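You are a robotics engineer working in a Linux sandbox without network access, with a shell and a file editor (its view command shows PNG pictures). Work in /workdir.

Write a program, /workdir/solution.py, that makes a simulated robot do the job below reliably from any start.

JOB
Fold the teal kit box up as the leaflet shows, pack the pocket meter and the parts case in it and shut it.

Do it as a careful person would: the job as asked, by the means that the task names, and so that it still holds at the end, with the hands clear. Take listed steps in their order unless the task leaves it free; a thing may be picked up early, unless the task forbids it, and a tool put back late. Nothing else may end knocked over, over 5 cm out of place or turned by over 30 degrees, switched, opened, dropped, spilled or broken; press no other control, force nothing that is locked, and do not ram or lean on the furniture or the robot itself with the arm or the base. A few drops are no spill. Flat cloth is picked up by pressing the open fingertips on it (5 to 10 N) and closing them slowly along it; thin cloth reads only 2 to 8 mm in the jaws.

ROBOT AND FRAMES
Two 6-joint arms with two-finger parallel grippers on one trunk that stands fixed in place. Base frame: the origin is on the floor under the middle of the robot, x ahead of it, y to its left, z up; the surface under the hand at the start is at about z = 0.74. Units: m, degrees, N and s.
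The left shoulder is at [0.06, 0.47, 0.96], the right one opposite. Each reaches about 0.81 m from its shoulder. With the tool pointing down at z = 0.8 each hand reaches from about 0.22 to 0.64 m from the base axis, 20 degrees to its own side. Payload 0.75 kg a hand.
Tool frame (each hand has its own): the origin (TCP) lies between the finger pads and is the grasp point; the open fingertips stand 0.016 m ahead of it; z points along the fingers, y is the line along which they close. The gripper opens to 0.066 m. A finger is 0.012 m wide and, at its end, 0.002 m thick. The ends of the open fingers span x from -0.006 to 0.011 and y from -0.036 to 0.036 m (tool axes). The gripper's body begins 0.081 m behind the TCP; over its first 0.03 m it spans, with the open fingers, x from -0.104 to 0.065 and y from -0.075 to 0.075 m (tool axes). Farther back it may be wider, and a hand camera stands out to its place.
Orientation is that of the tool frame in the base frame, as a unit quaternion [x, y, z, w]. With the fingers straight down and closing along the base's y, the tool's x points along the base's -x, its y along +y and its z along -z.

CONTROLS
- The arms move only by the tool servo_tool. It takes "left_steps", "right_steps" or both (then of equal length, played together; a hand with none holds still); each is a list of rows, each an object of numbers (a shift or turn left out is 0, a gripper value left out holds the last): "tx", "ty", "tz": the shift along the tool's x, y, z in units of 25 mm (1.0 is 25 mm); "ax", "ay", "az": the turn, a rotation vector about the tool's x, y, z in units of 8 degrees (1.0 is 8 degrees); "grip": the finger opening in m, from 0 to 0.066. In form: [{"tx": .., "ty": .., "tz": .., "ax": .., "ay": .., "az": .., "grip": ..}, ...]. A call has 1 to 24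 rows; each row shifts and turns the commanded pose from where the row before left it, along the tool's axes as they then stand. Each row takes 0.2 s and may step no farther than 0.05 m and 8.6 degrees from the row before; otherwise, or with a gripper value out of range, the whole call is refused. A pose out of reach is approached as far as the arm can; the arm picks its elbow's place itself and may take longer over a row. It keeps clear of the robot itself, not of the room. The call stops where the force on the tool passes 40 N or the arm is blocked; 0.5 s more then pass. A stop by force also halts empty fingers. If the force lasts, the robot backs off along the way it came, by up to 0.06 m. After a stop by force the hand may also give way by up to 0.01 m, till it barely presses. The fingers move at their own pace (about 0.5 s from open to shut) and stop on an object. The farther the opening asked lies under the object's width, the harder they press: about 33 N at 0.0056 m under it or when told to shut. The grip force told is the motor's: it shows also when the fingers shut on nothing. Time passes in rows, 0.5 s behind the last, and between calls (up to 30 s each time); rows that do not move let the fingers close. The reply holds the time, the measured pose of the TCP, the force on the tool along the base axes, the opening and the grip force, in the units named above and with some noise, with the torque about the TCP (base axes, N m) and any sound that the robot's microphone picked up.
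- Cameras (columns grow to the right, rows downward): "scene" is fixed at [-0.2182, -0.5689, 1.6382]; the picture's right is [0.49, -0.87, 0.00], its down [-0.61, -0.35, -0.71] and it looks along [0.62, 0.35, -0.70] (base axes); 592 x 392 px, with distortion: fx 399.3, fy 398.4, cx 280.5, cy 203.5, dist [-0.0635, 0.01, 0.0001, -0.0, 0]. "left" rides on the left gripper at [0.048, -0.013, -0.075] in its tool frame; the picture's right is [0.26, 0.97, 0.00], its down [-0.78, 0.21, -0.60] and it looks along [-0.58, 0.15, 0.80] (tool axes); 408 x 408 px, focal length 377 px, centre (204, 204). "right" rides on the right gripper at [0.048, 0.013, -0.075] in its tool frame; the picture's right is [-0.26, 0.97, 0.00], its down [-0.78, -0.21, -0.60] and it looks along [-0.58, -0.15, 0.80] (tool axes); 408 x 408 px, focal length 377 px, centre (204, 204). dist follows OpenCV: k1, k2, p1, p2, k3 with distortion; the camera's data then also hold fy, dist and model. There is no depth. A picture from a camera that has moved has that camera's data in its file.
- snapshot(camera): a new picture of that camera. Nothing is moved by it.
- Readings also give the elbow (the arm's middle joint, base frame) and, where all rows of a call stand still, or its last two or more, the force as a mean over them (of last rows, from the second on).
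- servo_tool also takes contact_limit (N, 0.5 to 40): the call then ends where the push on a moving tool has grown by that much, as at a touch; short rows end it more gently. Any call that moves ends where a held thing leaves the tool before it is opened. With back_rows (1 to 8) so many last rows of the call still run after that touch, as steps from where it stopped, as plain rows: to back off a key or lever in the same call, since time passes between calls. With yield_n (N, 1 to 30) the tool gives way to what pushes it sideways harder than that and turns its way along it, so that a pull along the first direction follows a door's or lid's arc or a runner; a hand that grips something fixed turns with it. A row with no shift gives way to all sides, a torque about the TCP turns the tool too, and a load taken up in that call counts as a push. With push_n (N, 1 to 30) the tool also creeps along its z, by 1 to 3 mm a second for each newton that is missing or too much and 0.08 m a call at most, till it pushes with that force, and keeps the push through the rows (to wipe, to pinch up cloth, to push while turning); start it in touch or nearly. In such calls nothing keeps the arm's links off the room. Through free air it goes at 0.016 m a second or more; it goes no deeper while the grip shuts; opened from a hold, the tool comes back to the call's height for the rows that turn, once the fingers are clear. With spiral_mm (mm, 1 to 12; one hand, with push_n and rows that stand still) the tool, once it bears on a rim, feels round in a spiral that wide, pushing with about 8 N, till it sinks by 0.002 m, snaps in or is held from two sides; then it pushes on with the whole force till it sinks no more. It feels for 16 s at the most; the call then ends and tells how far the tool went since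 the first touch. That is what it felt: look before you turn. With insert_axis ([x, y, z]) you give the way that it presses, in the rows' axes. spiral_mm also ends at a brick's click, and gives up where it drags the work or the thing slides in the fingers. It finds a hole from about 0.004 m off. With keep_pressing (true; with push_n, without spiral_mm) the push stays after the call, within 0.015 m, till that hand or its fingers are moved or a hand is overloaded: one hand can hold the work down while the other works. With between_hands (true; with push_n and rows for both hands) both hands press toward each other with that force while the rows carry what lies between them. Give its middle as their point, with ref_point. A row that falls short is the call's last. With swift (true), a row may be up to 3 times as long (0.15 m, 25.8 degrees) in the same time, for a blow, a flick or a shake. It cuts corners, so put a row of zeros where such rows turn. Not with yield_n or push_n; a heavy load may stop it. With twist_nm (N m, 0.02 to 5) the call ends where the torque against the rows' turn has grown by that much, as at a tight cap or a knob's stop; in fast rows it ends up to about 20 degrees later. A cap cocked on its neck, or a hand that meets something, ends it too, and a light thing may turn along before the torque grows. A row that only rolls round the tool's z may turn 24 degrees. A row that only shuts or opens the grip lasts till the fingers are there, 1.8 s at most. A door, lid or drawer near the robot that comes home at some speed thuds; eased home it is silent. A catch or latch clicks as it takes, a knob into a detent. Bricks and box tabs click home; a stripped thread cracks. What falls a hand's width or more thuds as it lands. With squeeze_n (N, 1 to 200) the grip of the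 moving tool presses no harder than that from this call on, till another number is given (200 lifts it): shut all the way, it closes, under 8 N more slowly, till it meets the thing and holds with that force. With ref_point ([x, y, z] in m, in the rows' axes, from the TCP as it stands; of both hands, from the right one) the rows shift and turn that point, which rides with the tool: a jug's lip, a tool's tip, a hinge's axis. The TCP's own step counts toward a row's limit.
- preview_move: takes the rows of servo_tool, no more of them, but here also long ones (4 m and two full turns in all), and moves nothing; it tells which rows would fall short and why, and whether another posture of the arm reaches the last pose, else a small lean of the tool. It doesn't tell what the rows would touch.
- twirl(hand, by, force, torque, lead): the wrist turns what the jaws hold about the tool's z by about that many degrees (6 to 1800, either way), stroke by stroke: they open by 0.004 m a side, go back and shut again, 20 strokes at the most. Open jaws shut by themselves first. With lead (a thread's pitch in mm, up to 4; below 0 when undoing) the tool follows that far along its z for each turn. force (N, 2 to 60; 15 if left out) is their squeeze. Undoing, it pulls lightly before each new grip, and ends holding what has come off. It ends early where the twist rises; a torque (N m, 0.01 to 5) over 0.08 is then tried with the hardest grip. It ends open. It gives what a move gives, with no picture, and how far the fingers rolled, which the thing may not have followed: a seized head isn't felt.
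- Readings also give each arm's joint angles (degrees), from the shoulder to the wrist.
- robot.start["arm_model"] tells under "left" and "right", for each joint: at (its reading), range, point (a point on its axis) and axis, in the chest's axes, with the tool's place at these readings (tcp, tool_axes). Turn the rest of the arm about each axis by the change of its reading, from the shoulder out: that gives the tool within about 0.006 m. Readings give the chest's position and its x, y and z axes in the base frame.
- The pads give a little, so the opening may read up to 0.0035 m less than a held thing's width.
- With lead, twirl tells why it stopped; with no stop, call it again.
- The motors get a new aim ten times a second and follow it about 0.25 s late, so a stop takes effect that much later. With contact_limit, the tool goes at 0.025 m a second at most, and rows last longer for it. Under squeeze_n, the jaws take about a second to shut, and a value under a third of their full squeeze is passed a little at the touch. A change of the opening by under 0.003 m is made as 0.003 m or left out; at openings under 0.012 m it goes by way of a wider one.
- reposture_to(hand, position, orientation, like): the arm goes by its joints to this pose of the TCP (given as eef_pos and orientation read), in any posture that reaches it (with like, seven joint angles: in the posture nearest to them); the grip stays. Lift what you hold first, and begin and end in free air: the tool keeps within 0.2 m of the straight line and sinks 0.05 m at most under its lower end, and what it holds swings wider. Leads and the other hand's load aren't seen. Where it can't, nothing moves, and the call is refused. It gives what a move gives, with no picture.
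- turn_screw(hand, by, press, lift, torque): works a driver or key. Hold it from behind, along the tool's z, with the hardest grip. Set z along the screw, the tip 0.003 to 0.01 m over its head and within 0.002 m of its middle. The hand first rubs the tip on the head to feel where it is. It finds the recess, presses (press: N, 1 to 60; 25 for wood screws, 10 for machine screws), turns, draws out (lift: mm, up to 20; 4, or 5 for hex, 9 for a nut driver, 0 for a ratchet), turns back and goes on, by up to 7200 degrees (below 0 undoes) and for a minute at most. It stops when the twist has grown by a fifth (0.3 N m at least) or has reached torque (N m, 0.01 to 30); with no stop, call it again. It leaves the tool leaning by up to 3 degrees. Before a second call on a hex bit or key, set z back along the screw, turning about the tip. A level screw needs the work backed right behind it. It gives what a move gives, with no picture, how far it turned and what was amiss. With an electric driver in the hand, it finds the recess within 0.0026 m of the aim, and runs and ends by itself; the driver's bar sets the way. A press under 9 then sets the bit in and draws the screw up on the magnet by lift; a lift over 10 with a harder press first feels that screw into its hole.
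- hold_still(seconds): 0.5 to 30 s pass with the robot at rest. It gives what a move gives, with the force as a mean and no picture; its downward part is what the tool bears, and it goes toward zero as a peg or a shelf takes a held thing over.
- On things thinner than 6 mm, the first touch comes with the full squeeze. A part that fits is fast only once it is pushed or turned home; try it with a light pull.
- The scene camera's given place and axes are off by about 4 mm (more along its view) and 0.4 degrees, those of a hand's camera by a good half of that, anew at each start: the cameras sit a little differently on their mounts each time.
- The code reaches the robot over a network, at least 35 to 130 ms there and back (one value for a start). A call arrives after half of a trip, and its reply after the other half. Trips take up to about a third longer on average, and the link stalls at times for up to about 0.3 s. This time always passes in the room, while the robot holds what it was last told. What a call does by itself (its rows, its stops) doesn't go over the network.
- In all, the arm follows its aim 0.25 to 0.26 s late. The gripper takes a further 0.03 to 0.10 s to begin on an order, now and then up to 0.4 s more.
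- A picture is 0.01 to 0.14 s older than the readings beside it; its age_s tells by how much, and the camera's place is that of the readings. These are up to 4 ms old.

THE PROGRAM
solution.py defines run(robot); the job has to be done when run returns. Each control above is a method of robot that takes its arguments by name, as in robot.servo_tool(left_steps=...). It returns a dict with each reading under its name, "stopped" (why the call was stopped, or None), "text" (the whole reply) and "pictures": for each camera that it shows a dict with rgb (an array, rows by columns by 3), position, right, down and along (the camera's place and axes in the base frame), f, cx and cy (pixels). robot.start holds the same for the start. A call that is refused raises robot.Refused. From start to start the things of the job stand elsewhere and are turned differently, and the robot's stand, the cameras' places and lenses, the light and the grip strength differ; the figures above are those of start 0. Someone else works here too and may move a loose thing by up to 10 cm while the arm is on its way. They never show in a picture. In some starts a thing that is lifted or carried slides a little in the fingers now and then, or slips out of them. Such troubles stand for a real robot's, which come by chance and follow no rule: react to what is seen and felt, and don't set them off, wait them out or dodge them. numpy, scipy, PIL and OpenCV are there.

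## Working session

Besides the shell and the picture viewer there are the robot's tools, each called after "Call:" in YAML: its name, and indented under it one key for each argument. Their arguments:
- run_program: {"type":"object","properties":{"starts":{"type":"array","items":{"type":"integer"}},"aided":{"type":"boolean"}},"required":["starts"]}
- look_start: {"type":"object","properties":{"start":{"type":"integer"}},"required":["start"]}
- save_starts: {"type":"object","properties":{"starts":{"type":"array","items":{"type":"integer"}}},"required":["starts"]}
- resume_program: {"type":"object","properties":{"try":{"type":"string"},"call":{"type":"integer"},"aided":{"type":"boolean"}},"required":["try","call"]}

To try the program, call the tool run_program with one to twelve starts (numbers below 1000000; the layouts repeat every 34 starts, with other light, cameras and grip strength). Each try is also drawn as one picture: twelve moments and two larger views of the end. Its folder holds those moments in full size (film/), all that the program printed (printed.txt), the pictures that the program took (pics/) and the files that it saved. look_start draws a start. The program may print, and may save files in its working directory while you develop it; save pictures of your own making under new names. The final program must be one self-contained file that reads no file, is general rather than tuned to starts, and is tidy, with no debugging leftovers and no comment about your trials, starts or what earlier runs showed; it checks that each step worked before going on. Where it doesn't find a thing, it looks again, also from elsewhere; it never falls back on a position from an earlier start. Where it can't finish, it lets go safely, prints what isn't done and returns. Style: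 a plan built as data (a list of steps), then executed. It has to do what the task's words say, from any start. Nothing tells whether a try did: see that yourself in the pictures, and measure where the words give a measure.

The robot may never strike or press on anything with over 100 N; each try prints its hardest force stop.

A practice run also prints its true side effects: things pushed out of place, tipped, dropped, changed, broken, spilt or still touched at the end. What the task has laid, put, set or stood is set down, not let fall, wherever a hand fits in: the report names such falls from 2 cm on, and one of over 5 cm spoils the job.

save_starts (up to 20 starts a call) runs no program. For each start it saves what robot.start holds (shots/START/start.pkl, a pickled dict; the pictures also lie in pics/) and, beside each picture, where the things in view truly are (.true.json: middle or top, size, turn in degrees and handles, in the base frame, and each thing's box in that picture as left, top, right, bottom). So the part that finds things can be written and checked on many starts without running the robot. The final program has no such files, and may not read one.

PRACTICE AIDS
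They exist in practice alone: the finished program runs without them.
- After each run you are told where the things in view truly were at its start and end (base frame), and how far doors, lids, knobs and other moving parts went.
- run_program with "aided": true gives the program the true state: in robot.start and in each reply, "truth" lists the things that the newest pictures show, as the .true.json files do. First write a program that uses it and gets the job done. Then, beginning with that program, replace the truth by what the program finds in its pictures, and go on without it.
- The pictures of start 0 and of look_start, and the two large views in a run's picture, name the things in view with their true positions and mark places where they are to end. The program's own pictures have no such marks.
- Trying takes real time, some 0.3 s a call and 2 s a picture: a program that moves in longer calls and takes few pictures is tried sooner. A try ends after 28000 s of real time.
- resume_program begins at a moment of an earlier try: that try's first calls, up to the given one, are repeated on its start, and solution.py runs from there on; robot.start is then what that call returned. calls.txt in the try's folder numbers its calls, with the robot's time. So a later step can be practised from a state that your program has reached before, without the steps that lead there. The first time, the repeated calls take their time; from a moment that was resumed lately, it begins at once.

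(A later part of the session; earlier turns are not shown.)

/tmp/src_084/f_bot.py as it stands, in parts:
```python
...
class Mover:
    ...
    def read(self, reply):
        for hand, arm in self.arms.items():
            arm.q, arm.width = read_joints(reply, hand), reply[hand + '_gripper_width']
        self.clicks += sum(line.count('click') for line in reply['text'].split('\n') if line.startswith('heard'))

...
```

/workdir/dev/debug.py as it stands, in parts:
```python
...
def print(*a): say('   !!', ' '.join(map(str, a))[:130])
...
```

```bash
cd /workdir; f=runs/085_start1071/verb.txt; awk '/^19 #/,/^21 #/' $f | cut -c1-230 | head -90
```

```text
19 #260 721s roll the front over the ears
   act #260
#261 726s approach/fly l tip [-5.8 215.5 46.9] err [-5.8 0.5 -1.6] F [5 0 4] w0.0 q [-12 25 127 -71 46 50] | [ 0.372  0.038 -1.   ] fw=12 fs=87 ffe=89 fbe=89 ns=87 nfe=91 nbe=91
#262 727s approach/move l tip [-1.3 204.6 7.9] err [-1.3 -0.4 -0.6] F [-9 4 7] w0.0 q [-14 33 125 -78 44 58] | [ 0.372  0.038 -1.   ] fw=12 fs=87 ffe=89 fbe=89 ns=87 nfe=91 nbe=91
#265 741s act/roll_front l tip [-0.5 74.2 3.4] err [-0.5 -1.3 0.9] F [-0 1 10] w26.2 q [-49 41 88 1 51 -48] | [ 0.373  0.037 -2.   ] fw=89 wt=97 iw=62 fs=90 ffe=90 fbe=89 ns=90 nfe=90 nbe=91
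#265 741s act/roll_front r tip [0.6 -30.5 5.5] err [0.2 -3.4 1.3] F [-1 -3 19] w0.0 q [47 45 93 68 27 80] | [ 0.373  0.037 -2.   ] fw=89 wt=97 iw=62 fs=90 ffe=90 fbe=89 ns=90 nfe=90 nbe=91
#266 744s roll_front/seat_front l tip [-0.4 81.6 4.4] err [-0.4 -1.4 1.4] F [-2 0 2] w10.6 q [-49 40 90 1 49 -47] | [ 0.373  0.038 -2.   ] fw=90 wt=70 iw=108 fs=90 ffe=90 fbe=89 ns=90 nfe=90 nbe=91
#266 744s roll_front/seat_front r tip [0.6 -30.3 5.5] err [0.2 -3.2 1.3] F [1 -1 17] w0.0 q [47 45 93 68 27 80] | [ 0.373  0.038 -2.   ] fw=90 wt=70 iw=108 fs=90 ffe=90 fbe=89 ns=90 nfe=90 nbe=91
#267 745s roll_front/seat_front l tip [-0.3 82.1 4.4] err [-0.3 -0.9 1.4] F [-4 2 0] w10.2 q [-49 40 90 2 50 -47] | [ 0.373  0.037 -2.   ] fw=90 wt=70 iw=109 fs=90 ffe=90 fbe=89 ns=90 nfe=90 nbe=91
#268 747s roll_front/seat_front l tip [3.8 80.3 16.0] err [3.8 -2.7 4.0] F [-2 2 -9] w20.2 q [-49 39 89 2 51 -47] | [ 0.373  0.037 -2.   ] fw=90 wt=70 iw=109 fs=90 ffe=90 fbe=89 ns=90 nfe=90 nbe=91
#269 750s roll_front/seat_front l tip [1.4 82.5 5.9] err [1.4 -0.5 -0.1] F [8 -8 4] w10.2 q [-48 40 89 2 50 -47] | [ 0.373  0.037 -2.   ] fw=90 wt=70 iw=109 fs=90 ffe=90 fbe=89 ns=90 nfe=90 nbe=91
#270 751s roll_front/seat_front l tip [-0.8 84.4 4.8] err [-0.8 1.4 -1.2] F [1 -1 -2] w20.2 q [-49 40 90 2 50 -47] | [ 0.373  0.037 -2.   ] fw=90 wt=70 iw=109 fs=90 ffe=90 fbe=89 ns=90 nfe=90 nbe=91
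#271 759s roll_front/seat_front l tip [0.8 82.5 3.9] err [0.8 -0.5 0.9] F [-1 0 0] w9.0 q [-49 40 89 2 50 -47] | [ 0.373  0.037 -2.   ] fw=90 wt=71 iw=109 fs=90 ffe=90 fbe=89 ns=90 nfe=90 nbe=91
#271 759s roll_front/seat_front r tip [0.7 -30.3 5.6] err [0.3 -3.2 1.4] F [1 -2 17] w0.0 q [47 45 93 69 27 80] | [ 0.373  0.037 -2.   ] fw=90 wt=71 iw=109 fs=90 ffe=90 fbe=89 ns=90 nfe=90 nbe=91
#272 760s roll_front/seat_front l tip [0.6 82.6 4.0] err [0.6 -0.4 1.0] F [-4 4 0] w8.6 q [-49 40 89 2 50 -47] | [ 0.373  0.037 -2.   ] fw=90 wt=71 iw=109 fs=90 ffe=90 fbe=89 ns=90 nfe=90 nbe=91
#273 762s roll_front/seat_front l tip [1.5 82.0 13.8] err [1.5 -1.0 1.8] F [1 -1 -10] w19.5 q [-49 39 89 2 51 -47] | [ 0.373  0.037 -2.   ] fw=90 wt=70 iw=109 fs=90 ffe=90 fbe=89 ns=90 nfe=90 nbe=91
#274 765s roll_front/seat_front l tip [1.0 82.3 8.9] err [1.0 -0.7 2.9] F [-1 2 6] w9.9 q [-49 40 89 2 50 -47] | [ 0.373  0.037 -2.   ] fw=90 wt=70 iw=109 fs=90 ffe=90 fbe=89 ns=90 nfe=90 nbe=91
#275 766s roll_front/seat_front l tip [-0.3 83.4 7.2] err [-0.3 0.4 1.2] F [-8 9 -0] w19.8 q [-49 40 90 2 50 -48] | [ 0.373  0.038 -2.   ] fw=90 wt=70 iw=109 fs=90 ffe=90 fbe=89 ns=90 nfe=90 nbe=91
#276 774s roll_front/seat_front l tip [-1.7 82.9 2.8] err [-1.7 -0.1 -0.2] F [0 -1 0] w9.0 q [-49 40 90 2 49 -47] | [ 0.373  0.038 -2.   ] fw=90 wt=71 iw=109 fs=90 ffe=90 fbe=89 ns=90 nfe=90 nbe=91
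#276 774s roll_front/seat_front r tip [0.6 -30.2 5.6] err [0.2 -3.1 1.4] F [0 -0 18] w0.0 q [47 45 93 69 27 80] | [ 0.373  0.038 -2.   ] fw=90 wt=71 iw=109 fs=90 ffe=90 fbe=89 ns=90 nfe=90 nbe=91
#277 775s roll_front/seat_front l tip [-1.7 82.9 2.8] err [-1.7 -0.1 -0.2] F [-2 2 -0] w9.0 q [-49 40 90 2 49 -47] | [ 0.373  0.038 -2.   ] fw=90 wt=71 iw=109 fs=90 ffe=90 fbe=89 ns=90 nfe=90 nbe=91
#278 777s roll_front/seat_front l tip [1.1 82.3 14.5] err [1.1 -0.7 2.5] F [2 -2 -10] w19.8 q [-49 39 90 2 50 -48] | [ 0.373  0.038 -2.   ] fw=90 wt=70 iw=108 fs=90 ffe=90 fbe=89 ns=90 nfe=90 nbe=91
#279 780s roll_front/seat_front l tip [0.8 82.0 10.2] err [0.8 -1.0 4.2] F [-1 1 8] w9.9 q [-49 40 89 2 50 -47] | [ 0.373  0.038 -2.   ] fw=90 wt=70 iw=109 fs=90 ffe=90 fbe=89 ns=90 nfe=90 nbe=91
#280 781s roll_front/seat_front l tip [-0.4 83.9 7.2] err [-0.4 0.9 1.2] F [-7 7 -1] w19.8 q [-49 40 90 2 50 -47] | [ 0.373  0.038 -2.   ] fw=90 wt=70 iw=109 fs=90 ffe=90 fbe=89 ns=90 nfe=90 nbe=91
#281 782s roll_front/seat_front l tip [1.4 80.9 7.8] err [1.4 -0.1 1.8] F [-2 2 -1] w30.1 q [-49 40 89 2 50 -48] | [ 0.373  0.038 -2.   ] fw=90 wt=70 iw=108 fs=90 ffe=90 fbe=89 ns=90 nfe=90 nbe=91
#282 784s seat_front/rise l tip [2.6 77.8 89.8] err [2.6 -3.2 3.8] F [2 -2 -8] w30.1 q [-49 32 86 2 61 -48] | [ 0.373  0.038 -2.   ] fw=90 wt=70 iw=108 fs=90 ffe=90 fbe=89 ns=90 nfe=90 nbe=91
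#283 789s view/fly l tip [-89.2 179.9 158.9] err [-0.1 -2.6 2.4] F [7 -13 -4] w65.9 q [-65 6 117 30 65 7] | [ 0.373  0.038 -2.   ] fw=90 wt=70 iw=108 fs=90 ffe=90 fbe=89 ns=90 nfe=90 nbe=91
   look #284 0.99 pose [375 36] -1.4 err [2.1 -2.4] 0.6 fw=90 wt=79/70 iw=98/108 fs=90 ffe=90 fbe=90 ns=88/90 nfe=91/90 nbe=91
20 #284 789s lock the front
#285 792s release/rise r tip [-3.9 -23.7 84.3] err [-1.3 0.6 0.1] F [-2 -1 -8] w0.0 q [47 35 93 54 32 98] | [ 0.372  0.038 -2.   ] fw=52 wt=53 iw=65 fs=88 ffe=88 fbe=89 ns=87 nfe=88 nbe=91
   act #285
#286 797s home/fly r tip [-35.2 -365.8 178.1] err [1.2 0.8 -1.9] F [12 7 -1] w65.6 q [25 -10 127 3 56 -15] | [ 0.372  0.038 -2.   ] fw=52 wt=53 iw=65 fs=88 ffe=88 ns=87 nfe=88 nbe=91
#287 800s approach/fly l tip [-0.6 83.1 86.9] err [-0.6 2.1 -0.1] F [-11 12 2] w49.9 q [-49 32 85 2 62 42] | [ 0.372  0.038 -2.   ] fw=52 wt=53 iw=65 fs=88 ffe=88 fbe=89 ns=87 nfe=88 nbe=91
#288 801s approach/move l tip [-1.4 83.8 55.5] err [-1.4 2.8 -1.5] F [2 -3 6] w49.9 q [-49 35 87 1 58 43] | [ 0.372  0.038 -2.   ] fw=52 wt=53 iw=65 fs=88 ffe=88 fbe=89 ns=87 nfe=88 nbe=91
#289 804s act/lock_front l tip [1.3 80.0 51.4] err [1.3 -1.0 1.8] F [8 -8 20] w50.2 q [-49 36 87 1 56 43] | [ 0.374  0.038 -2.   ] fw=54 wt=50 iw=72 fs=90 ffe=91 fbe=89 ns=90 nfe=92 nbe=91
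#290 805s lock_front/rise l tip [3.2 79.1 123.1] err [3.2 -1.9 3.4] F [-1 1 -8] w49.9 q [-49 29 83 2 66 43] | [ 0.374  0.038 -2.   ] fw=52 wt=50 iw=65 fs=88 ffe=90 fbe=89 ns=87 nfe=91 nbe=91
#291 808s view/fly l tip [-91.4 180.2 156.5] err [1.2 -0.7 1.6] F [9 -12 -1] w65.9 q [-58 5 114 18 63 3] | [ 0.374  0.038 -2.   ] fw=52 wt=50 iw=65 fs=88 ffe=90 ns=87 nfe=91 nbe=91
   look #292 0.96 pose [374 39] -1.6 err [0.3 0.9] 0.4 fw=53/52 wt=59/50 iw=55/65 fs=88 ffe=90 fbe=90? ns=87 nfe=91 nbe=92
   act #292
#293 812s home/fly l tip [-54.9 289.1 180.6] err [-2.3 -0.6 0.6] F [12 -7 -0] w65.9 q [-27 -12 128 -1 53 15] | [ 0.374  0.038 -2.   ] fw=52 wt=50 iw=65 ffe=90 nfe=91
#294 818s press_on/fly r tip [0.4 -29.0 76.7] err [0.3 0.2 0.5] F [-7 -11 5] w0.0 q [47 36 94 56 30 97] | [ 0.374  0.038 -2.   ] fw=52 wt=50 iw=65 fs=88 ffe=90 fbe=89 ns=87 nfe=91 nbe=91
#295 820s press_on/move r tip [0.5 -29.1 13.8] err [0.3 0.1 -0.4] F [-8 -11 8] w0.0 q [47 44 93 69 27 82] | [ 0.374  0.038 -2.   ] fw=52 wt=50 iw=65 fs=88 ffe=90 fbe=89 ns=87 nfe=91 nbe=91
#296 822s pin/press_on r tip [0.5 -29.2 5.7] err [0.4 0.0 1.5] F [2 3 20] w0.0 q [47 45 93 71 26 79] | [ 0.374  0.038 -2.   ] fw=52 wt=50 iw=65 fs=88 ffe=90 fbe=89 ns=87 nfe=91 nbe=91
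#297 825s approach/fly l tip [1.1 142.1 85.3] err [1.1 2.4 -0.4] F [-10 4 4] w49.0 q [-24 22 121 -70 43 36] | [ 0.373  0.037 -2.   ] fw=52 wt=50 iw=65 fs=87 ffe=90 fbe=89 ns=87 nfe=91 nbe=91
#298 826s approach/move l tip [0.1 131.1 46.0] err [0.1 1.4 0.4] F [-10 6 7] w49.0 q [-25 29 119 -77 41 43] | [ 0.373  0.037 -2.   ] fw=52 wt=50 iw=65 fs=87 ffe=90 fbe=89 ns=87 nfe=91 nbe=91
#300 834s lock_front/roll_front l tip [-2.3 72.0 2.0] err [-2.3 -3.5 -0.5] F [8 -11 13] w27.8 q [-49 42 87 1 50 -47] | [ 0.373  0.037 -2.   ] fw=88 wt=60 iw=94 fs=88 ffe=89 fbe=89 ns=88 nfe=89 nbe=91
#300 834s lock_front/roll_front r tip [-0.2 -30.6 5.8] err [-0.3 -1.4 1.5] F [6 6 12] w0.0 q [48 45 93 69 26 80] | [ 0.373  0.037 -2.   ] fw=88 wt=60 iw=94 fs=88 ffe=89 fbe=89 ns=88 nfe=89 nbe=91
#301 837s roll_front/seat_front l tip [-5.5 75.7 2.4] err [-5.5 -7.3 -0.6] F [-6 -1 -4] w24.6 q [-49 41 89 1 49 -47] | [ 0.37   0.039 -1.   ] fw=89 wt=49 iw=108 fs=88 ffe=90 fbe=89 ns=88 nfe=90 nbe=91
#301 837s roll_front/seat_front r tip [-2.8 -28.8 5.8] err [-2.9 0.4 1.5] F [3 8 12] w0.0 q [48 45 93 70 26 80] | [ 0.37   0.039 -1.   ] fw=89 wt=49 iw=108 fs=88 ffe=90 fbe=89 ns=88 nfe=90 nbe=91
#302 840s roll_front/seat_front l tip [-2.9 77.1 2.2] err [-2.9 -5.9 -0.8] F [3 -9 -0] w24.0 q [-49 41 88 1 50 -47] | [ 0.368  0.04  -1.   ] fw=89 wt=47 iw=111 fs=88 ffe=90 fbe=89 ns=88 nfe=90 nbe=91
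#302 840s roll_front/seat_front r tip [-4.5 -28.2 5.7] err [-4.7 1.0 1.4] F [1 7 13] w0.0 q [48 45 93 69 26 80] | [ 0.368  0.04  -1.   ] fw=89 wt=47 iw=111 fs=88 ffe=90 fbe=89 ns=88 nfe=90 nbe=91
#303 843s roll_front/seat_front l tip [-1.9 78.0 2.1] err [-1.9 -5.0 -0.9] F [7 -14 -0] w24.0 q [-49 41 88 1 50 -47] | [0.367 0.041 0.   ] fw=88 wt=47 iw=111 fs=89 ffe=90 fbe=89 ns=89 nfe=90 nbe=91
#303 843s roll_front/seat_front r tip [-5.9 -27.2 5.6] err [-6.0 1.9 1.3] F [1 6 12] w0.0 q [48 45 93 70 26 80] | [0.367 0.041 0.   ] fw=88 wt=47 iw=111 fs=89 ffe=90 fbe=89 ns=89 nfe=90 nbe=91
#304 845s roll_front/seat_front l tip [2.2 66.6 5.7] err [2.2 3.6 -0.3] F [-8 10 -0] w65.9 q [-49 42 85 2 52 -48] | [ 0.371  0.038 -2.   ] fw=70 wt=47 iw=66 fs=88 ffe=88 fbe=89 ns=87 nfe=88 nbe=91
#305 847s seat_front/rise l tip [6.3 60.5 89.3] err [6.3 -2.5 3.3] F [-2 2 -8] w65.9 q [-49 34 82 2 62 -47] | [ 0.371  0.038 -2.   ] fw=52 wt=47 iw=65 fs=87 ffe=89 fbe=89 ns=87 nfe=89 nbe=91
#306 850s view/fly l tip [-91.5 179.1 156.0] err [1.2 -1.8 1.1] F [9 -12 -3] w65.9 q [-58 5 115 18 63 4] | [ 0.371  0.038 -2.   ] fw=52 wt=47 iw=65 fs=87 ffe=89 fbe=89 ns=87 nfe=89 nbe=91
   look #307 0.96 pose [372 38] -1.5 err [0.9 0.0] 0.5 fw=53 wt=54/47 iw=57/65 fs=88 ffe=90 fbe=89 ns=87 nfe=91/89 nbe=92
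#308 853s release/rise r tip [1.7 -26.6 89.8] err [-0.8 1.6 5.6] F [-1 0 -9] w0.0 q [47 34 93 55 32 99] | [ 0.371  0.037 -2.   ] fw=52 wt=47 iw=65 fs=87 ffe=89 fbe=89 ns=87 nfe=89 nbe=91
   act #308
#309 856s home/fly l tip [-54.0 294.5 179.3] err [-4.7 3.7 -0.7] F [12 -6 1] w65.9 q [-27 -11 128 -1 54 15] | [ 0.371  0.037 -2.   ] fw=52 wt=47 iw=65 fs=87 ffe=89 fbe=89 ns=87 nfe=89 nbe=91
#310 857s press_on/fly r tip [-2.1 -31.3 73.4] err [-2.3 -2.2 -2.8] F [3 2 5] w0.0 q [48 35 94 56 30 96] | [ 0.371  0.037 -2.   ] fw=52 wt=47 iw=65 fs=87 ffe=89 fbe=89 ns=87 nfe=89 nbe=91
#311 860s press_on/move r tip [-0.5 -29.8 14.2] err [-0.6 -0.6 0.0] F [-10 -11 8] w0.0 q [48 43 93 68 27 83] | [ 0.371  0.037 -2.   ] fw=52 wt=47 iw=65 fs=87 ffe=89 fbe=89 ns=87 nfe=89 nbe=91
#312 861s pin/press_on r tip [-0.4 -29.2 5.6] err [-0.5 0.0 1.4] F [5 5 21] w0.0 q [48 45 93 71 26 79] | [ 0.371  0.038 -2.   ] fw=52 wt=47 iw=65 fs=87 ffe=89 fbe=89 ns=87 nfe=89 nbe=91
#313 864s approach/fly l tip [4.7 141.0 85.7] err [4.7 1.3 0.1] F [-11 4 5] w49.0 q [-24 22 120 -70 43 35] | [ 0.371  0.037 -2.   ] fw=52 wt=47 iw=65 fs=87 ffe=89 fbe=89 ns=87 nfe=89 nbe=91
#314 866s approach/move l tip [0.6 129.6 43.9] err [0.6 -0.1 -1.7] F [-10 6 6] w49.0 q [-26 29 120 -78 40 44] | [ 0.371  0.037 -2.   ] fw=52 wt=47 iw=65 fs=87 ffe=89 fbe=89 ns=87 nfe=89 nbe=91
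#316 873s lock_front/roll_front l tip [-2.3 74.4 2.1] err [-2.3 -1.1 -0.4] F [8 -9 13] w24.3 q [-49 41 88 1 50 -47] | [ 0.371  0.036 -2.   ] fw=89 wt=66 iw=95 fs=88 ffe=90 fbe=89 ns=87 nfe=90 nbe=91
#316 873s lock_front/roll_front r tip [-0.9 -30.8 5.5] err [-1.1 -1.6 1.3] F [3 6 13] w0.0 q [48 44 94 70 26 79] | [ 0.371  0.036 -2.   ] fw=89 wt=66 iw=95 fs=88 ffe=90 fbe=89 ns=87 nfe=90 nbe=91
#317 876s roll_front/seat_front l tip [-1.8 81.5 2.5] err [-1.8 -1.5 -0.5] F [-3 -0 1] w8.3 q [-49 40 89 1 50 -47] | [ 0.371  0.036 -2.   ] fw=90 wt=71 iw=109 fs=88 ffe=90 fbe=89 ns=88 nfe=90 nbe=91
#317 876s roll_front/seat_front r tip [-0.8 -31.0 5.5] err [-1.0 -1.9 1.3] F [2 5 14] w0.0 q [48 44 94 71 26 79] | [ 0.371  0.036 -2.   ] fw=90 wt=71 iw=109 fs=88 ffe=90 fbe=89 ns=88 nfe=90 nbe=91
#318 877s roll_front/seat_front l tip [-1.8 81.6 2.7] err [-1.8 -1.4 -0.3] F [3 -6 0] w9.0 q [-49 40 89 1 49 -46] | [ 0.371  0.036 -2.   ] fw=90 wt=71 iw=109 fs=88 ffe=90 fbe=89 ns=88 nfe=90 nbe=91
#319 879s roll_front/seat_front l tip [1.4 83.1 12.9] err [1.4 0.1 0.9] F [5 -6 -8] w19.8 q [-48 39 89 2 51 -46] | [ 0.371  0.036 -2.   ] fw=90 wt=70 iw=108 fs=88 ffe=90 fbe=89 ns=88 nfe=90 nbe=91
#320 882s roll_front/seat_front l tip [0.3 80.9 9.1] err [0.3 -2.1 3.1] F [-3 0 5] w10.2 q [-49 40 89 2 50 -47] | [ 0.371  0.036 -2.   ] fw=90 wt=70 iw=109 fs=88 ffe=90 fbe=89 ns=88 nfe=90 nbe=91
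#321 883s roll_front/seat_front l tip [1.0 84.3 6.3] err [1.0 1.3 0.3] F [-4 5 -1] w20.2 q [-48 40 89 2 50 -47] | [ 0.371  0.036 -2.   ] fw=90 wt=70 iw=109 fs=88 ffe=90 fbe=89 ns=88 nfe=90 nbe=91
#322 886s roll_front/seat_front l tip [0.8 81.6 3.6] err [0.8 -1.4 0.6] F [-1 -1 0] w8.6 q [-49 40 89 2 49 -47] | [ 0.371  0.036 -2.   ] fw=90 wt=70 iw=110 fs=88 ffe=90 fbe=89 ns=88 nfe=90 nbe=91
#322 886s roll_front/seat_front r tip [-1.2 -30.9 5.6] err [-1.3 -1.8 1.4] F [1 4 14] w0.0 q [48 44 94 71 26 78] | [ 0.371  0.036 -2.   ] fw=90 wt=70 iw=110 fs=88 ffe=90 fbe=89 ns=88 nfe=90 nbe=91
#323 887s roll_front/seat_front l tip [0.8 81.5 3.6] err [0.8 -1.5 0.6] F [-0 -1 0] w9.0 q [-49 40 89 2 49 -47] | [ 0.371  0.036 -2.   ] fw=90 wt=70 iw=110 fs=88 ffe=90 fbe=89 ns=88 nfe=90 nbe=91
#324 889s roll_front/seat_front l tip [2.2 82.7 12.0] err [2.2 -0.3 -0.0] F [3 -5 -10] w19.8 q [-48 39 89 2 50 -47] | [ 0.371  0.036 -2.   ] fw=90 wt=70 iw=109 fs=88 ffe=90 fbe=89 ns=88 nfe=90 nbe=91
#325 892s roll_front/seat_front l tip [0.0 81.0 8.3] err [0.0 -2.0 2.3] F [-2 -1 6] w9.9 q [-49 40 89 1 50 -47] | [ 0.37   0.036 -2.   ] fw=90 wt=70 iw=109 fs=88 ffe=90 fbe=89 ns=88 nfe=90 nbe=91
#326 893s roll_front/seat_front l tip [-0.0 84.1 5.5] err [-0.0 1.1 -0.5] F [2 -2 -2] w19.8 q [-48 40 89 1 50 -46] | [ 0.37   0.036 -2.   ] fw=90 wt=70 iw=109 fs=88 ffe=90 fbe=89 ns=88 nfe=90 nbe=91
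#327 896s roll_front/seat_front l tip [1.4 81.5 3.5] err [1.4 -1.5 0.5] F [-2 2 0] w8.6 q [-49 40 89 2 49 -47] | [ 0.37   0.036 -2.   ] fw=90 wt=70 iw=110 fs=88 ffe=90 fbe=89 ns=88 nfe=90 nbe=91
#327 896s roll_front/seat_front r tip [-1.5 -31.0 5.6] err [-1.6 -1.8 1.4] F [1 4 15] w0.0 q [48 44 94 71 26 78] | [ 0.37   0.036 -2.   ] fw=90 wt=70 iw=110 fs=88 ffe=90 fbe=89 ns=88 nfe=90 nbe=91
#328 897s roll_front/seat_front l tip [1.4 81.5 3.5] err [1.4 -1.5 0.5] F [-1 2 1] w9.0 q [-48 40 89 1 49 -47] | [ 0.37   0.036 -2.   ] fw=90 wt=70 iw=110 fs=88 ffe=90 fbe=89 ns=88 nfe=90 nbe=91
#329 899s roll_front/seat_front l tip [1.3 83.1 11.6] err [1.3 0.1 -0.4] F [1 -1 -8] w19.8 q [-48 40 89 2 51 -47] | [ 0.37   0.036 -2.   ] fw=90 wt=70 iw=109 fs=88 ffe=90 fbe=89 ns=88 nfe=90 nbe=91
#330 902s roll_front/seat_front l tip [-0.0 81.0 8.1] err [-0.0 -2.0 2.1] F [4 -5 8] w9.9 q [-49 40 89 2 50 -47] | [ 0.37   0.036 -1.   ] fw=90 wt=70 iw=109 fs=88 ffe=90 fbe=89 ns=88 nfe=90 nbe=91
#331 903s roll_front/seat_front l tip [-0.4 83.1 5.9] err [-0.4 0.1 -0.1] F [-7 8 -1] w19.8 q [-49 40 89 2 50 -47] | [ 0.37   0.036 -1.   ] fw=90 wt=69 iw=109 fs=88 ffe=90 fbe=89 ns=88 nfe=90 nbe=91
#332 904s roll_front/seat_front l tip [1.4 80.7 7.4] err [1.4 -0.3 1.4] F [-0 0 -1] w30.1 q [-49 40 89 2 50 -47] | [ 0.37   0.036 -1.   ] fw=90 wt=70 iw=109 fs=88 ffe=90 fbe=89 ns=88 nfe=90 nbe=91
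#333 906s seat_front/rise l tip [3.5 79.2 88.2] err [3.5 -1.8 2.2] F [-1 1 -8] w30.1 q [-48 32 87 1 60 -46] | [ 0.37   0.036 -1.   ] fw=90 wt=70 iw=109 fs=88 ffe=90 fbe=89 ns=88 nfe=90 nbe=91
#334 909s view/fly l tip [-92.5 180.5 155.2] err [0.2 -0.4 0.3] F [8 -12 -2] w65.9 q [-59 5 116 19 63 3] | [ 0.37   0.036 -1.   ] fw=90 wt=70 iw=109 fs=88 ffe=90 fbe=89 ns=88 nfe=90 nbe=91
   look #335 0.98 pose [371 34] -1.3 err [1.4 -2.5] -0.3 fw=89 wt=79/70 iw=98/109 fs=88 ffe=90 fbe=89 ns=88 nfe=91/90 nbe=93/91
#336 912s release/rise r tip [-0.0 -22.6 89.3] err [-0.5 2.1 5.0] F [-1 -1 -9] w0.0 q [48 34 94 55 31 99] | [ 0.37   0.036 -1.   ] fw=52 wt=52 iw=65 fs=88 ffe=88 fbe=89 ns=87 nfe=88 nbe=91
```

```bash
cd /workdir; for s in 083_start1028 083_start1022; do echo $s; awk '/^19 #/,/^20 #/' runs/$s/verb.txt | grep -E "seat_front l|roll_front l|heard" | sed -E 's/ q \[[^]]*\]//; s/\[[^]]*\] (fs|fw)/\1/' | cut -c1-200; done
```

```text
083_start1028
#288 807s act/roll_front l tip [2.4 70.0 10.2] err [2.4 -5.5 7.7] F [5 -2 14] w26.1 | fw=90 wt=98 iw=59 fs=90 ffe=90 fbe=89 ns=90 nfe=90 nbe=91
#289 810s roll_front/seat_front l tip [2.3 78.6 10.6] err [2.3 -4.4 7.6] F [0 -1 5] w8.4 | fw=90 wt=71 iw=109 fs=90 ffe=90 fbe=89 ns=90 nfe=90 nbe=91
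#290 812s roll_front/seat_front l tip [2.2 78.6 10.6] err [2.2 -4.4 7.6] F [2 -2 2] w8.4 | fw=90 wt=71 iw=109 fs=90 ffe=90 fbe=89 ns=90 nfe=90 nbe=91
#291 814s roll_front/seat_front l tip [-3.3 82.9 11.2] err [-3.3 -0.1 -0.8] F [10 -14 -11] w20.6 | fw=90 wt=70 iw=109 fs=90 ffe=90 fbe=89 ns=90 nfe=90 nbe=91
#292 817s roll_front/seat_front l tip [-3.2 78.8 6.6] err [-3.2 -4.2 0.6] F [-7 5 1] w10.4 | fw=90 wt=70 iw=109 fs=90 ffe=90 fbe=89 ns=90 nfe=90 nbe=91
#293 818s roll_front/seat_front l tip [-2.1 81.9 6.7] err [-2.1 -1.1 0.7] F [4 -6 -1] w20.3 | fw=90 wt=70 iw=109 fs=90 ffe=90 fbe=89 ns=90 nfe=90 nbe=91
#294 820s roll_front/seat_front l tip [-1.8 79.4 4.2] err [-1.8 -3.6 1.2] F [0 -2 -0] w8.1 | fw=90 wt=70 iw=110 fs=90 ffe=90 fbe=89 ns=90 nfe=90 nbe=91
#295 822s roll_front/seat_front l tip [-1.9 79.5 4.1] err [-1.9 -3.5 1.1] F [5 -7 -0] w9.0 | fw=90 wt=71 iw=110 fs=90 ffe=90 fbe=89 ns=90 nfe=90 nbe=91
#296 824s roll_front/seat_front l tip [-4.8 83.8 9.7] err [-4.8 0.8 -2.3] F [4 -7 -8] w20.3 | fw=90 wt=77 iw=102 fs=90 ffe=90 fbe=89 ns=90 nfe=90 nbe=91
#297 828s roll_front/seat_front l tip [-3.3 80.0 6.9] err [-3.3 -3.0 0.9] F [1 -3 6] w9.0 | fw=90 wt=80 iw=101 fs=90 ffe=90 fbe=89 ns=90 nfe=90 nbe=91
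#298 829s roll_front/seat_front l tip [-3.0 82.4 6.3] err [-3.0 -0.6 0.3] F [0 -2 -1] w20.0 | fw=90 wt=79 iw=100 fs=90 ffe=90 fbe=89 ns=90 nfe=90 nbe=91
#299 831s roll_front/seat_front l tip [-2.1 80.0 3.5] err [-2.1 -3.0 0.5] F [8 -11 2] w8.1 | fw=90 wt=80 iw=101 fs=90 ffe=90 fbe=89 ns=90 nfe=90 nbe=91
#300 833s roll_front/seat_front l tip [-2.0 80.1 3.6] err [-2.0 -2.9 0.6] F [-0 -2 -1] w9.0 | fw=90 wt=80 iw=101 fs=90 ffe=90 fbe=89 ns=90 nfe=90 nbe=91
#301 834s roll_front/seat_front l tip [-3.8 84.1 10.3] err [-3.8 1.1 -1.7] F [6 -7 -8] w20.0 | fw=90 wt=79 iw=100 fs=90 ffe=90 fbe=89 ns=90 nfe=90 nbe=91
   >> #302 heard: click, click
#302 838s roll_front/seat_front l tip [-2.7 79.9 9.1] err [-2.7 -3.1 3.1] F [0 -3 9] w8.4 | fw=90 wt=80 iw=100 fs=90 ffe=90 fbe=89 ns=90 nfe=90 nbe=91
#303 839s roll_front/seat_front l tip [-2.4 82.8 6.6] err [-2.4 -0.2 0.6] F [1 -2 -0] w20.6 | fw=90 wt=80 iw=99 fs=90 ffe=90 fbe=89 ns=90 nfe=90 nbe=91
#304 840s roll_front/seat_front l tip [0.1 80.5 8.7] err [0.1 -0.5 2.7] F [-2 4 -1] w30.4 | fw=90 wt=80 iw=99 fs=90 ffe=90 fbe=89 ns=90 nfe=90 nbe=91
083_start1022
#273 776s act/roll_front l tip [3.0 70.7 7.0] err [3.0 -4.8 4.5] F [-0 1 18] w27.0 | fw=90 wt=97 iw=60 fs=90 ffe=90 fbe=89 ns=90 nfe=90 nbe=91
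#274 779s roll_front/seat_front l tip [3.0 80.3 6.1] err [3.0 -2.7 3.1] F [4 -3 4] w8.4 | fw=90 wt=70 iw=110 fs=90 ffe=90 fbe=89 ns=90 nfe=90 nbe=91
#275 780s roll_front/seat_front l tip [3.0 80.4 6.1] err [3.0 -2.6 3.1] F [2 -3 6] w8.4 | fw=90 wt=71 iw=110 fs=90 ffe=90 fbe=89 ns=90 nfe=90 nbe=91
#276 782s roll_front/seat_front l tip [1.6 83.1 8.9] err [1.6 0.1 -3.1] F [9 -9 -8] w20.1 | fw=90 wt=70 iw=108 fs=90 ffe=90 fbe=89 ns=89 nfe=90 nbe=91
#277 786s roll_front/seat_front l tip [-0.8 81.2 3.5] err [-0.8 -1.8 -2.5] F [3 -4 3] w9.0 | fw=90 wt=78 iw=103 fs=90 ffe=90 fbe=89 ns=89 nfe=90 nbe=91
#278 787s roll_front/seat_front l tip [-0.4 84.0 3.4] err [-0.4 1.0 -2.6] F [5 -6 -0] w19.8 | fw=90 wt=78 iw=101 fs=90 ffe=90 fbe=89 ns=89 nfe=90 nbe=91
#279 790s roll_front/seat_front l tip [0.6 81.2 3.5] err [0.6 -1.8 0.5] F [-4 3 -0] w8.1 | fw=90 wt=79 iw=102 fs=90 ffe=90 fbe=89 ns=89 nfe=90 nbe=91
#280 791s roll_front/seat_front l tip [0.5 81.3 3.5] err [0.5 -1.7 0.5] F [4 -5 2] w9.0 | fw=90 wt=79 iw=102 fs=90 ffe=90 fbe=89 ns=89 nfe=90 nbe=91
#281 793s roll_front/seat_front l tip [-0.3 83.1 8.6] err [-0.3 0.1 -3.4] F [7 -8 -8] w20.1 | fw=90 wt=79 iw=100 fs=90 ffe=90 fbe=89 ns=89 nfe=90 nbe=91
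   >> #282 heard: click, click
#282 796s roll_front/seat_front l tip [-0.2 81.8 4.0] err [-0.2 -1.2 -2.0] F [4 -7 2] w9.0 | fw=90 wt=81 iw=99 fs=90 ffe=90 fbe=89 ns=89 nfe=90 nbe=91
#283 797s roll_front/seat_front l tip [0.5 83.7 4.3] err [0.5 0.7 -1.7] F [-4 3 0] w20.1 | fw=90 wt=81 iw=98 fs=90 ffe=90 fbe=89 ns=89 nfe=90 nbe=91
#284 798s roll_front/seat_front l tip [1.5 82.4 5.9] err [1.5 1.4 -0.1] F [2 -2 0] w30.1 | fw=90 wt=81 iw=98 fs=90 ffe=90 fbe=89 ns=89 nfe=90 nbe=91
```

```bash
cd /workdir; for s in 085_start1069 085_start1078 085_start1080; do echo $s; grep -n -B7 -A3 '!!' runs/$s/verb.txt | sed -E 's/ q \[[^]]*\]//' | cut -c1-210 | head -24; done; python3 - <<'P'
import glob,re
for p in ('082','083','084','085'):
  o=[]
  for f in sorted(glob.glob(f'/workdir/runs/{p}_start*/out.txt')):
    T=open(f).read()
    if '\n21 #' not in T: continue
    T=T[T.index('\n21 #'):]; l=[l for l in T.split('\n') if 'look' in l][0]
    o.append(' '.join(re.findall(r'[fn]be=(\S+)',l)))
  print(p,' | '.join(o))
P
```

```text
085_start1069
288-#274 754s roll_front/seat_front l tip [3.5 81.0 10.4] err [3.5 -2.0 7.4] F [-0 2 4] w8.0 | [0.37  0.041 0.   ] fw=90 wt=71 iw=110 fs=90 ffe=90 fbe=89 ns=89 nfe=90 nbe=90
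289-#274 754s roll_front/seat_front r tip [0.6 -28.2 7.7] err [0.2 -0.4 3.4] F [-1 -3 18] w0.0 | [0.37  0.041 0.   ] fw=90 wt=71 iw=110 fs=90 ffe=90 fbe=89 ns=89 nfe=90 nbe=90
290-#275 756s roll_front/seat_front l tip [3.4 81.1 9.9] err [3.4 -1.9 6.9] F [1 -3 3] w9.1 | [0.37  0.041 0.   ] fw=90 wt=76 iw=105 fs=90 ffe=90 fbe=89 ns=89 nfe=90 nbe=90
291-#276 758s roll_front/seat_front l tip [1.5 82.5 13.7] err [1.5 -0.5 1.7] F [8 -10 -9] w20.3 | [0.37  0.041 0.   ] fw=90 wt=78 iw=101 fs=90 ffe=90 fbe=89 ns=89 nfe=90 nbe=90
292-   >> #277 stopped in row 5 (right hand): the force on the tool passed its limit at 40 N (the readings are from after the stop); the commanded pose is now the me
293-#277 759s roll_front/seat_front l tip [-0.2 81.4 14.0] err [-0.2 -1.6 8.0] F [5 -5 2] w8.8 | [ 0.368  0.041 -1.   ] fw=90 wt=79 iw=101 fs=90 ffe=90 fbe=89 ns=89 nfe=90 nbe=89
294-#278 760s roll_front/seat_front l tip [0.6 82.5 9.8] err [0.6 -0.5 3.8] F [2 -3 1] w20.6 | [ 0.368  0.042 -1.   ] fw=90 wt=79 iw=100 fs=90 ffe=90 fbe=89 ns=89 nfe=90 nbe=89
295:   !! roll the front over the ears: the move was stopped: stopped in row 5 (right hand): the force on the tool passed its limit at 40 N 
296-#279 764s perform/withdraw l tip [0.2 83.9 109.7] err [-0.4 1.3 -0.3] F [0 0 -9] w35.3 | [ 0.368  0.042 -1.   ] fw=90 wt=79 iw=100 fs=90 ffe=90 fbe=89 ns=89 nfe=90 nbe=89
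297-#280 767s perform/withdraw r tip [-2.8 -46.3 106.4] err [-3.3 0.9 -3.6] F [-2 -1 -9] w15.0 | [0.363 0.056 0.   ] fw=90 wt=79 iw=100 fs=89 ffe=90 fbe=75 ns=89 nfe=90 nbe=74
298-#282 772s home/fly r tip [-31.1 -369.5 181.0] err [1.1 0.9 1.0] F [13 7 -2] w66.1 | [0.363 0.056 0.   ] fw=90 wt=79 iw=100 fs=89 ffe=90 fbe=75 ns=89 nfe=90 nbe=74
--
530-#498 1501s shut_lid/tuck_lid r tip [-1.4 13.8 65.5] err [-1.4 -2.0 -4.6] F [-7 -13 8] w0.0 | [ 0.36   0.053 -1.   ] fw=89 wt=86 iw=93 lid=17 fl=81 fs=89 fwg=88 fbe=80 ns=89 nwg=90 nbe=80
531-#499 1503s tuck_lid/move l tip [1.2 124.9 100.6] err [1.2 -0.1 0.6] F [10 -6 -8] w66.1 | [ 0.36   0.053 -1.   ] fw=89 wt=86 iw=93 lid=17 fl=81 fs=89 fwg=88 fbe=80 ns=89 nwg=90 nbe=80
532-#500 1505s act/shut_lid r tip [-2.0 23.9 49.3] err [-2.0 -3.5 -7.9] F [-7 -14 6] w0.0 | [ 0.36   0.053 -1.   ] fw=89 wt=86 iw=93 lid=17 fl=81 fs=89 fwg=88 fbe=80 ns=89 nwg=90 nbe=80
533-#502 1538s shut_lid/rise r tip [-1.3 27.7 159.2] err [-1.3 0.3 2.0] F [-2 -1 -9] w0.0 | [ 0.36   0.053 -1.   ] fw=89 wt=86 iw=93 lid=17 fl=81 fs=89 fwg=88 fbe=80 ns=89 nwg=90 nbe=80
534-#504 1544s home/fly l tip [-33.4 279.0 181.5] err [0.8 -0.1 1.5] F [10 -7 -3] w66.1 | [ 0.36   0.053 -1.   ] fw=89 wt=86 iw=93 lid=17 fs=89 fwg=88 fbe=80 ns=89 nwg=90 nbe=80
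535-#505 1550s view/fly r tip [-132.7 -158.5 303.1] err [0.2 -1.4 -0.5] F [8 14 2] w66.1 | [ 0.36   0.053 -1.   ] fw=89 wt=86 iw=93 lid=17 fl=81 fwg=88 ns=89 nwg=90 nbe=80
536-   look #506 0.87 pose [359 49] -1.6 err [-1.1 -3.8] -0.6 fw=89 wt=92/86 iw=90/93 lid=21/17 fl=90/81 fs=92? fwg=90/88 ffe=89? fbe=80? ns=87/89 nwg=89/90 nfe=91? nbe=80
537:   !! Not done: shut the lid
538-#507 1554s home/fly r tip [-18.3 -377.7 181.2] err [-0.2 2.2 1.2] F [13 8 2] w66.1 | [ 0.36   0.053 -1.   ] fw=89 wt=86 iw=93 lid=17 fl=81 fwg=88 ns=89 nwg=90 nbe=80
539-end #507 1554s real 2092s cpu 131s
085_start1078
282-19 #269 769s roll the front over the ears
283-   act #269
284-#270 775s approach/fly l tip [-1.4 213.3 49.6] err [-1.4 -1.7 1.1] F [3 -0 5] w0.0 | [ 0.382  0.037 -2.   ] fw=9 fs=88 ffe=90 fbe=89 ns=90 nfe=90 nbe=90
285-#271 776s approach/move l tip [0.6 206.2 8.8] err [0.6 1.2 0.3] F [-8 3 8] w0.0 | [ 0.382  0.037 -2.   ] fw=9 fs=88 ffe=90 fbe=89 ns=90 nfe=90 nbe=90
286-   >> #272 stopped in row 7 (right hand): the force on the tool passed its limit at 40 N (the readings are from after the stop); the commanded pose is now the me
287-#272 778s act/roll_front l tip [6.2 183.9 17.8] err [6.2 108.4 15.3] F [-1 0 5] w12.2 | [ 0.383  0.032 -3.   ] fw=15 fs=87 ffe=90 fbe=89 ns=90 nfe=90 nbe=90
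288-#272 778s act/roll_front r tip [5.1 -30.1 8.2] err [4.0 -2.8 3.9] F [2 -0 -0] w0.0 | [ 0.383  0.032 -3.   ] fw=15 fs=87 ffe=90 fbe=89 ns=90 nfe=90 nbe=90
289:   !! roll the front over the ears: the move was stopped: stopped in row 7 (right hand): the force on the tool passed its limit at 40 N 
290-#273 781s perform/withdraw l tip [4.7 205.8 104.0] err [-0.9 0.7 -6.0] F [0 1 -9] w26.9 | [ 0.382  0.029 -3.   ] fw=12 fs=87 ffe=90 fbe=89 ns=90 nfe=90 nbe=90
291-#274 785s perform/withdraw r tip [-2.5 -53.4 103.9] err [-6.5 -3.6 -6.1] F [-1 0 -9] w15.0 | [ 0.379  0.029 -3.   ] fw=12 fs=83 ffe=90 fbe=86 ns=87 nfe=90 nbe=85
292-#276 791s home/fly r tip [-32.2 -371.5 180.9] err [-2.5 -0.8 0.9] F [11 7 -3] w65.9 | [ 0.379  0.029 -3.   ] fw=12 fs=83 ffe=90 ns=87 nfe=90
--
413-   look #386 0.98 pose [366 34] -3.2 err [-11.2 3.0] -0.2 fw=87/89 wt=91 iw=90 bw=7? lid=10 fl=79/81 fs=90 fwg=91/88 ffe=90 fbe=88? ns=91 nwg=90 nfe=89 nbe=88
414-#387 1091s home/fly l tip [-50.8 293.4 178.6] err [1.3 -0.2 -1.4] F [12 -6 0] w65.9 | [ 0.377  0.031 -3.   ] fw=89 wt=90 iw=89 bw=7 lid=9 fl=81 fwg=88 ffe=90 nwg=89 nfe=90
415-#388 1095s view/fly r tip [107.4 -391.9 194.4] err [2.1 -0.2 1.9] F [-15 0 -3] w65.9 | [ 0.377  0.031 -3.   ] fw=89 wt=90 iw=89 lid=9 fl=81 fwg=88 ffe=90 ns=90 nwg=89 nfe=90
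416-   found parts case #389 [499 -362] 0 err [-6.0 4.1] 1 z 0.748 tilt 0
417-   act #389
418-#390 1100s carry/fly r tip [156.8 -388.2 75.7] err [1.9 -0.2 0.2] F [-9 -2 5] w65.9 | [ 0.377  0.031 -3.   ] fw=89 wt=90 iw=89 lid=9 fl=81 fwg=88 ffe=90 fbe=88 nwg=89 nfe=90
419-#392 1102s carry/move r tip [153.1 -388.4 32.7] err [-1.7 -0.5 -0.8] F [4 2 5] w65.9 | [ 0.377  0.031 -3.   ] fw=89 wt=90 iw=89 lid=9 fl=81 fwg=88 ffe=90 fbe=88 nwg=89 nfe=90
420:   !! pack the parts case: the parts case is no longer where it was seen
421-#394 1105s perform/withdraw r tip [154.5 -394.9 111.6] err [0.8 1.2 1.6] F [-2 -0 -9] w65.9 | [ 0.377  0.031 -3.   ] fw=89 wt=90 iw=89 lid=9 fl=81 fwg=88 ffe=90 ns=90 nwg=89 nfe=90
422-#395 1108s home/fly r tip [-15.0 -365.4 180.2] err [0.7 -0.0 0.2] F [12 4 0] w65.9 | [ 0.377  0.031 -3.   ] fw=89 wt=90 iw=89 bw=7 lid=9 fl=81 fwg=88 ffe=90 nwg=89 nfe=90
423-#396 1112s view/fly l tip [-39.1 69.2 245.0] err [-1.8 0.3 -0.2] F [-12 8 -2] w65.9 | [ 0.377  0.031 -3.   ] fw=89 wt=90 iw=89 lid=9 fl=81 fs=89 fwg=88 ffe=90 ns=90 nwg=89 nfe=90 nbe=88
--
085_start1080
321-#296 796s approach/fly r tip [-2.2 -322.1 42.2] err [-2.2 -0.7 -1.8] F [4 1 5] w50.0 | [ 0.373  0.038 -1.   ] fw=89 wt=89 iw=90 fs=89 ffe=90 fbe=90 ns=89 nfe=90 nbe=90
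322-#297 797s approach/move r tip [-2.6 -322.1 8.6] err [-2.6 -0.7 -0.3] F [4 2 6] w50.0 | [ 0.373  0.038 -1.   ] fw=89 wt=89 iw=90 fs=89 ffe=90 fbe=90 ns=89 nfe=90 nbe=90
323-#298 798s prise_lid/prise r tip [-4.0 -323.2 4.0] err [-4.0 -1.8 3.1] F [-17 -10 24] w50.4 | [ 0.373  0.038 -1.   ] fw=89 wt=89 iw=90 fs=89 ffe=90 fbe=90 ns=89 nfe=90 nbe=90
324-#298 798s prise_lid/prise l tip [-0.5 23.1 3.7] err [-0.1 0.1 1.7] F [9 -12 9] w65.3 | [ 0.373  0.038 -1.   ] fw=89 wt=89 iw=90 fs=89 ffe=90 fbe=90 ns=89 nfe=90 nbe=90
325-   >> #299 stopped in row 7 (right hand): the force on the tool passed its limit at 40 N (the readings are from after the stop); the commanded pose is now the me
326-#299 800s prise_lid/prise r tip [-3.3 -319.6 4.4] err [-3.3 -7.2 0.8] F [1 2 0] w50.0 | [ 0.373  0.038 -1.   ] fw=89 wt=89 iw=90 fs=89 ffe=90 fbe=90 ns=89 nfe=90 nbe=90
327-#299 800s prise_lid/prise l tip [-0.9 23.2 4.0] err [-0.6 0.2 2.0] F [2 -2 2] w65.3 | [ 0.373  0.038 -1.   ] fw=89 wt=89 iw=90 fs=89 ffe=90 fbe=90 ns=89 nfe=90 nbe=90
328:   !! prise up the lid: the move was stopped: stopped in row 7 (right hand): the force on the tool passed its limit at 40 N (the reading
329-#300 804s perform/withdraw r tip [-3.6 -327.5 108.0] err [-0.6 -3.6 -2.0] F [-1 -1 -10] w65.1 | [ 0.373  0.038 -1.   ] fw=89 wt=89 iw=90 fs=89 ffe=90 fbe=90 ns=89 nfe=90 nbe=90
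330-#301 807s perform/withdraw l tip [-0.5 30.2 107.3] err [0.5 0.9 -2.7] F [-2 1 -8] w65.5 | [ 0.373  0.039 -1.   ] fw=89 wt=89 iw=90 fs=89 ffe=90 fbe=90 ns=89 nfe=90 nbe=90
331-#303 812s home/fly l tip [-44.0 294.1 179.7] err [1.3 0.7 -0.3] F [11 -5 1] w65.5 | [ 0.373  0.039 -1.   ] fw=89 wt=89 iw=90 ffe=90 fbe=90 nfe=90 nbe=90
--
465-#425 1131s shut_lid/tuck_lid r tip [1.6 12.7 66.6] err [1.6 -3.1 -3.5] F [-6 -11 7] w0.0 | [0.372 0.039 0.   ] fw=89 wt=88 iw=91 bw=87 lid=88 fl=97 fs=89 fwg=88 ffe=90 ns=89 nwg=88 nbe=89
466-#426 1133s tuck_lid/move l tip [0.7 124.1 102.5] err [0.7 -0.9 2.5] F [11 -7 -7] w65.9 | [0.372 0.038 0.   ] fw=89 wt=88 iw=91 bw=87 lid=88 fl=90 fs=89 fwg=88 ffe=90 ns=89 nwg=88 nbe=89
467-#427 1135s act/shut_lid r tip [0.1 25.5 52.7] err [0.1 -2.0 -4.5] F [-8 -10 8] w0.0 | [0.372 0.039 0.   ] fw=89 wt=88 iw=91 bw=90 lid=92 fl=88 fs=89 fwg=88 ffe=90 ns=89 nwg=88 nbe=90
468-#429 1167s shut_lid/rise r tip [1.0 27.2 157.6] err [1.0 -0.3 0.4] F [-2 -2 -9] w0.0 | [0.372 0.039 0.   ] fw=89 wt=88 iw=91 bw=87 lid=92 fl=88 fs=90 fwg=88 ffe=90 ns=90 nwg=88 nbe=89
469-#431 1174s home/fly l tip [-40.9 289.9 182.1] err [0.1 -1.2 2.1] F [11 -5 -2] w65.9 | [0.372 0.039 0.   ] fw=89 wt=88 iw=91 bw=87 lid=92 fl=88 fs=90 fwg=88 ffe=90 ns=90 nwg=88 nbe=89
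470-#432 1180s view/fly r tip [-132.6 -156.7 304.2] err [-0.2 0.1 0.6] F [10 12 4] w65.9 | [0.372 0.039 0.   ] fw=89 wt=88 iw=91 bw=87 lid=92 fl=88 fwg=88 ffe=90 fbe=89 ns=90 nwg=88 nbe=89
471-   look #433 0.94 pose [371 39] -0.5 err [-1.1 0.3] -0.5 fw=90 wt=92/88 iw=90 bw=87 lid=91 fl=90/88 fs=92? fwg=90 ffe=90 fbe=89 ns=87/90 nwg=90/88 nfe=91? nbe=91/89
472:   !! The box is folded, packed and shut.
473-#434 1184s home/fly r tip [-35.4 -369.6 180.9] err [2.4 -0.0 0.9] F [11 7 1] w65.9 | [0.372 0.039 0.   ] fw=89 wt=88 iw=91 bw=87 lid=92 fl=88 fwg=88 ffe=90 fbe=89 ns=90 nwg=88 nbe=89
474-end #434 1184s real 1597s cpu 81s
082 90 91? | 91? 93? | 91/90 91 | 90? 92? | 90? 93? | 91? 92? | 91? 92? | 91? 91? | 90? 92? | 92? 92 | 91? 92? | 91? 93?
083 91? 93? | 90? 92? | 91? 90? | 90? 91? | 90 93? | 91? 92? | 91? 92? | 90? 92? | 91? 92? | 91? 93? | 91? 91? | 91? 92?
084 90? 92? | 92? 93? | 90? 92? | 90? 91? | 90? 92? | 92? 93? | 91? 92? | 90? 93? | 90? 93? | 90? 92? | 90? 92? | 91? 91?
085 89? 90? | 91? 91? | 90? 92? | 92? 91? | 89? 90? | 90? 93? | 91? 92? | 91? 92? | 91? 92? | 91? 93? | 90? 91?
```

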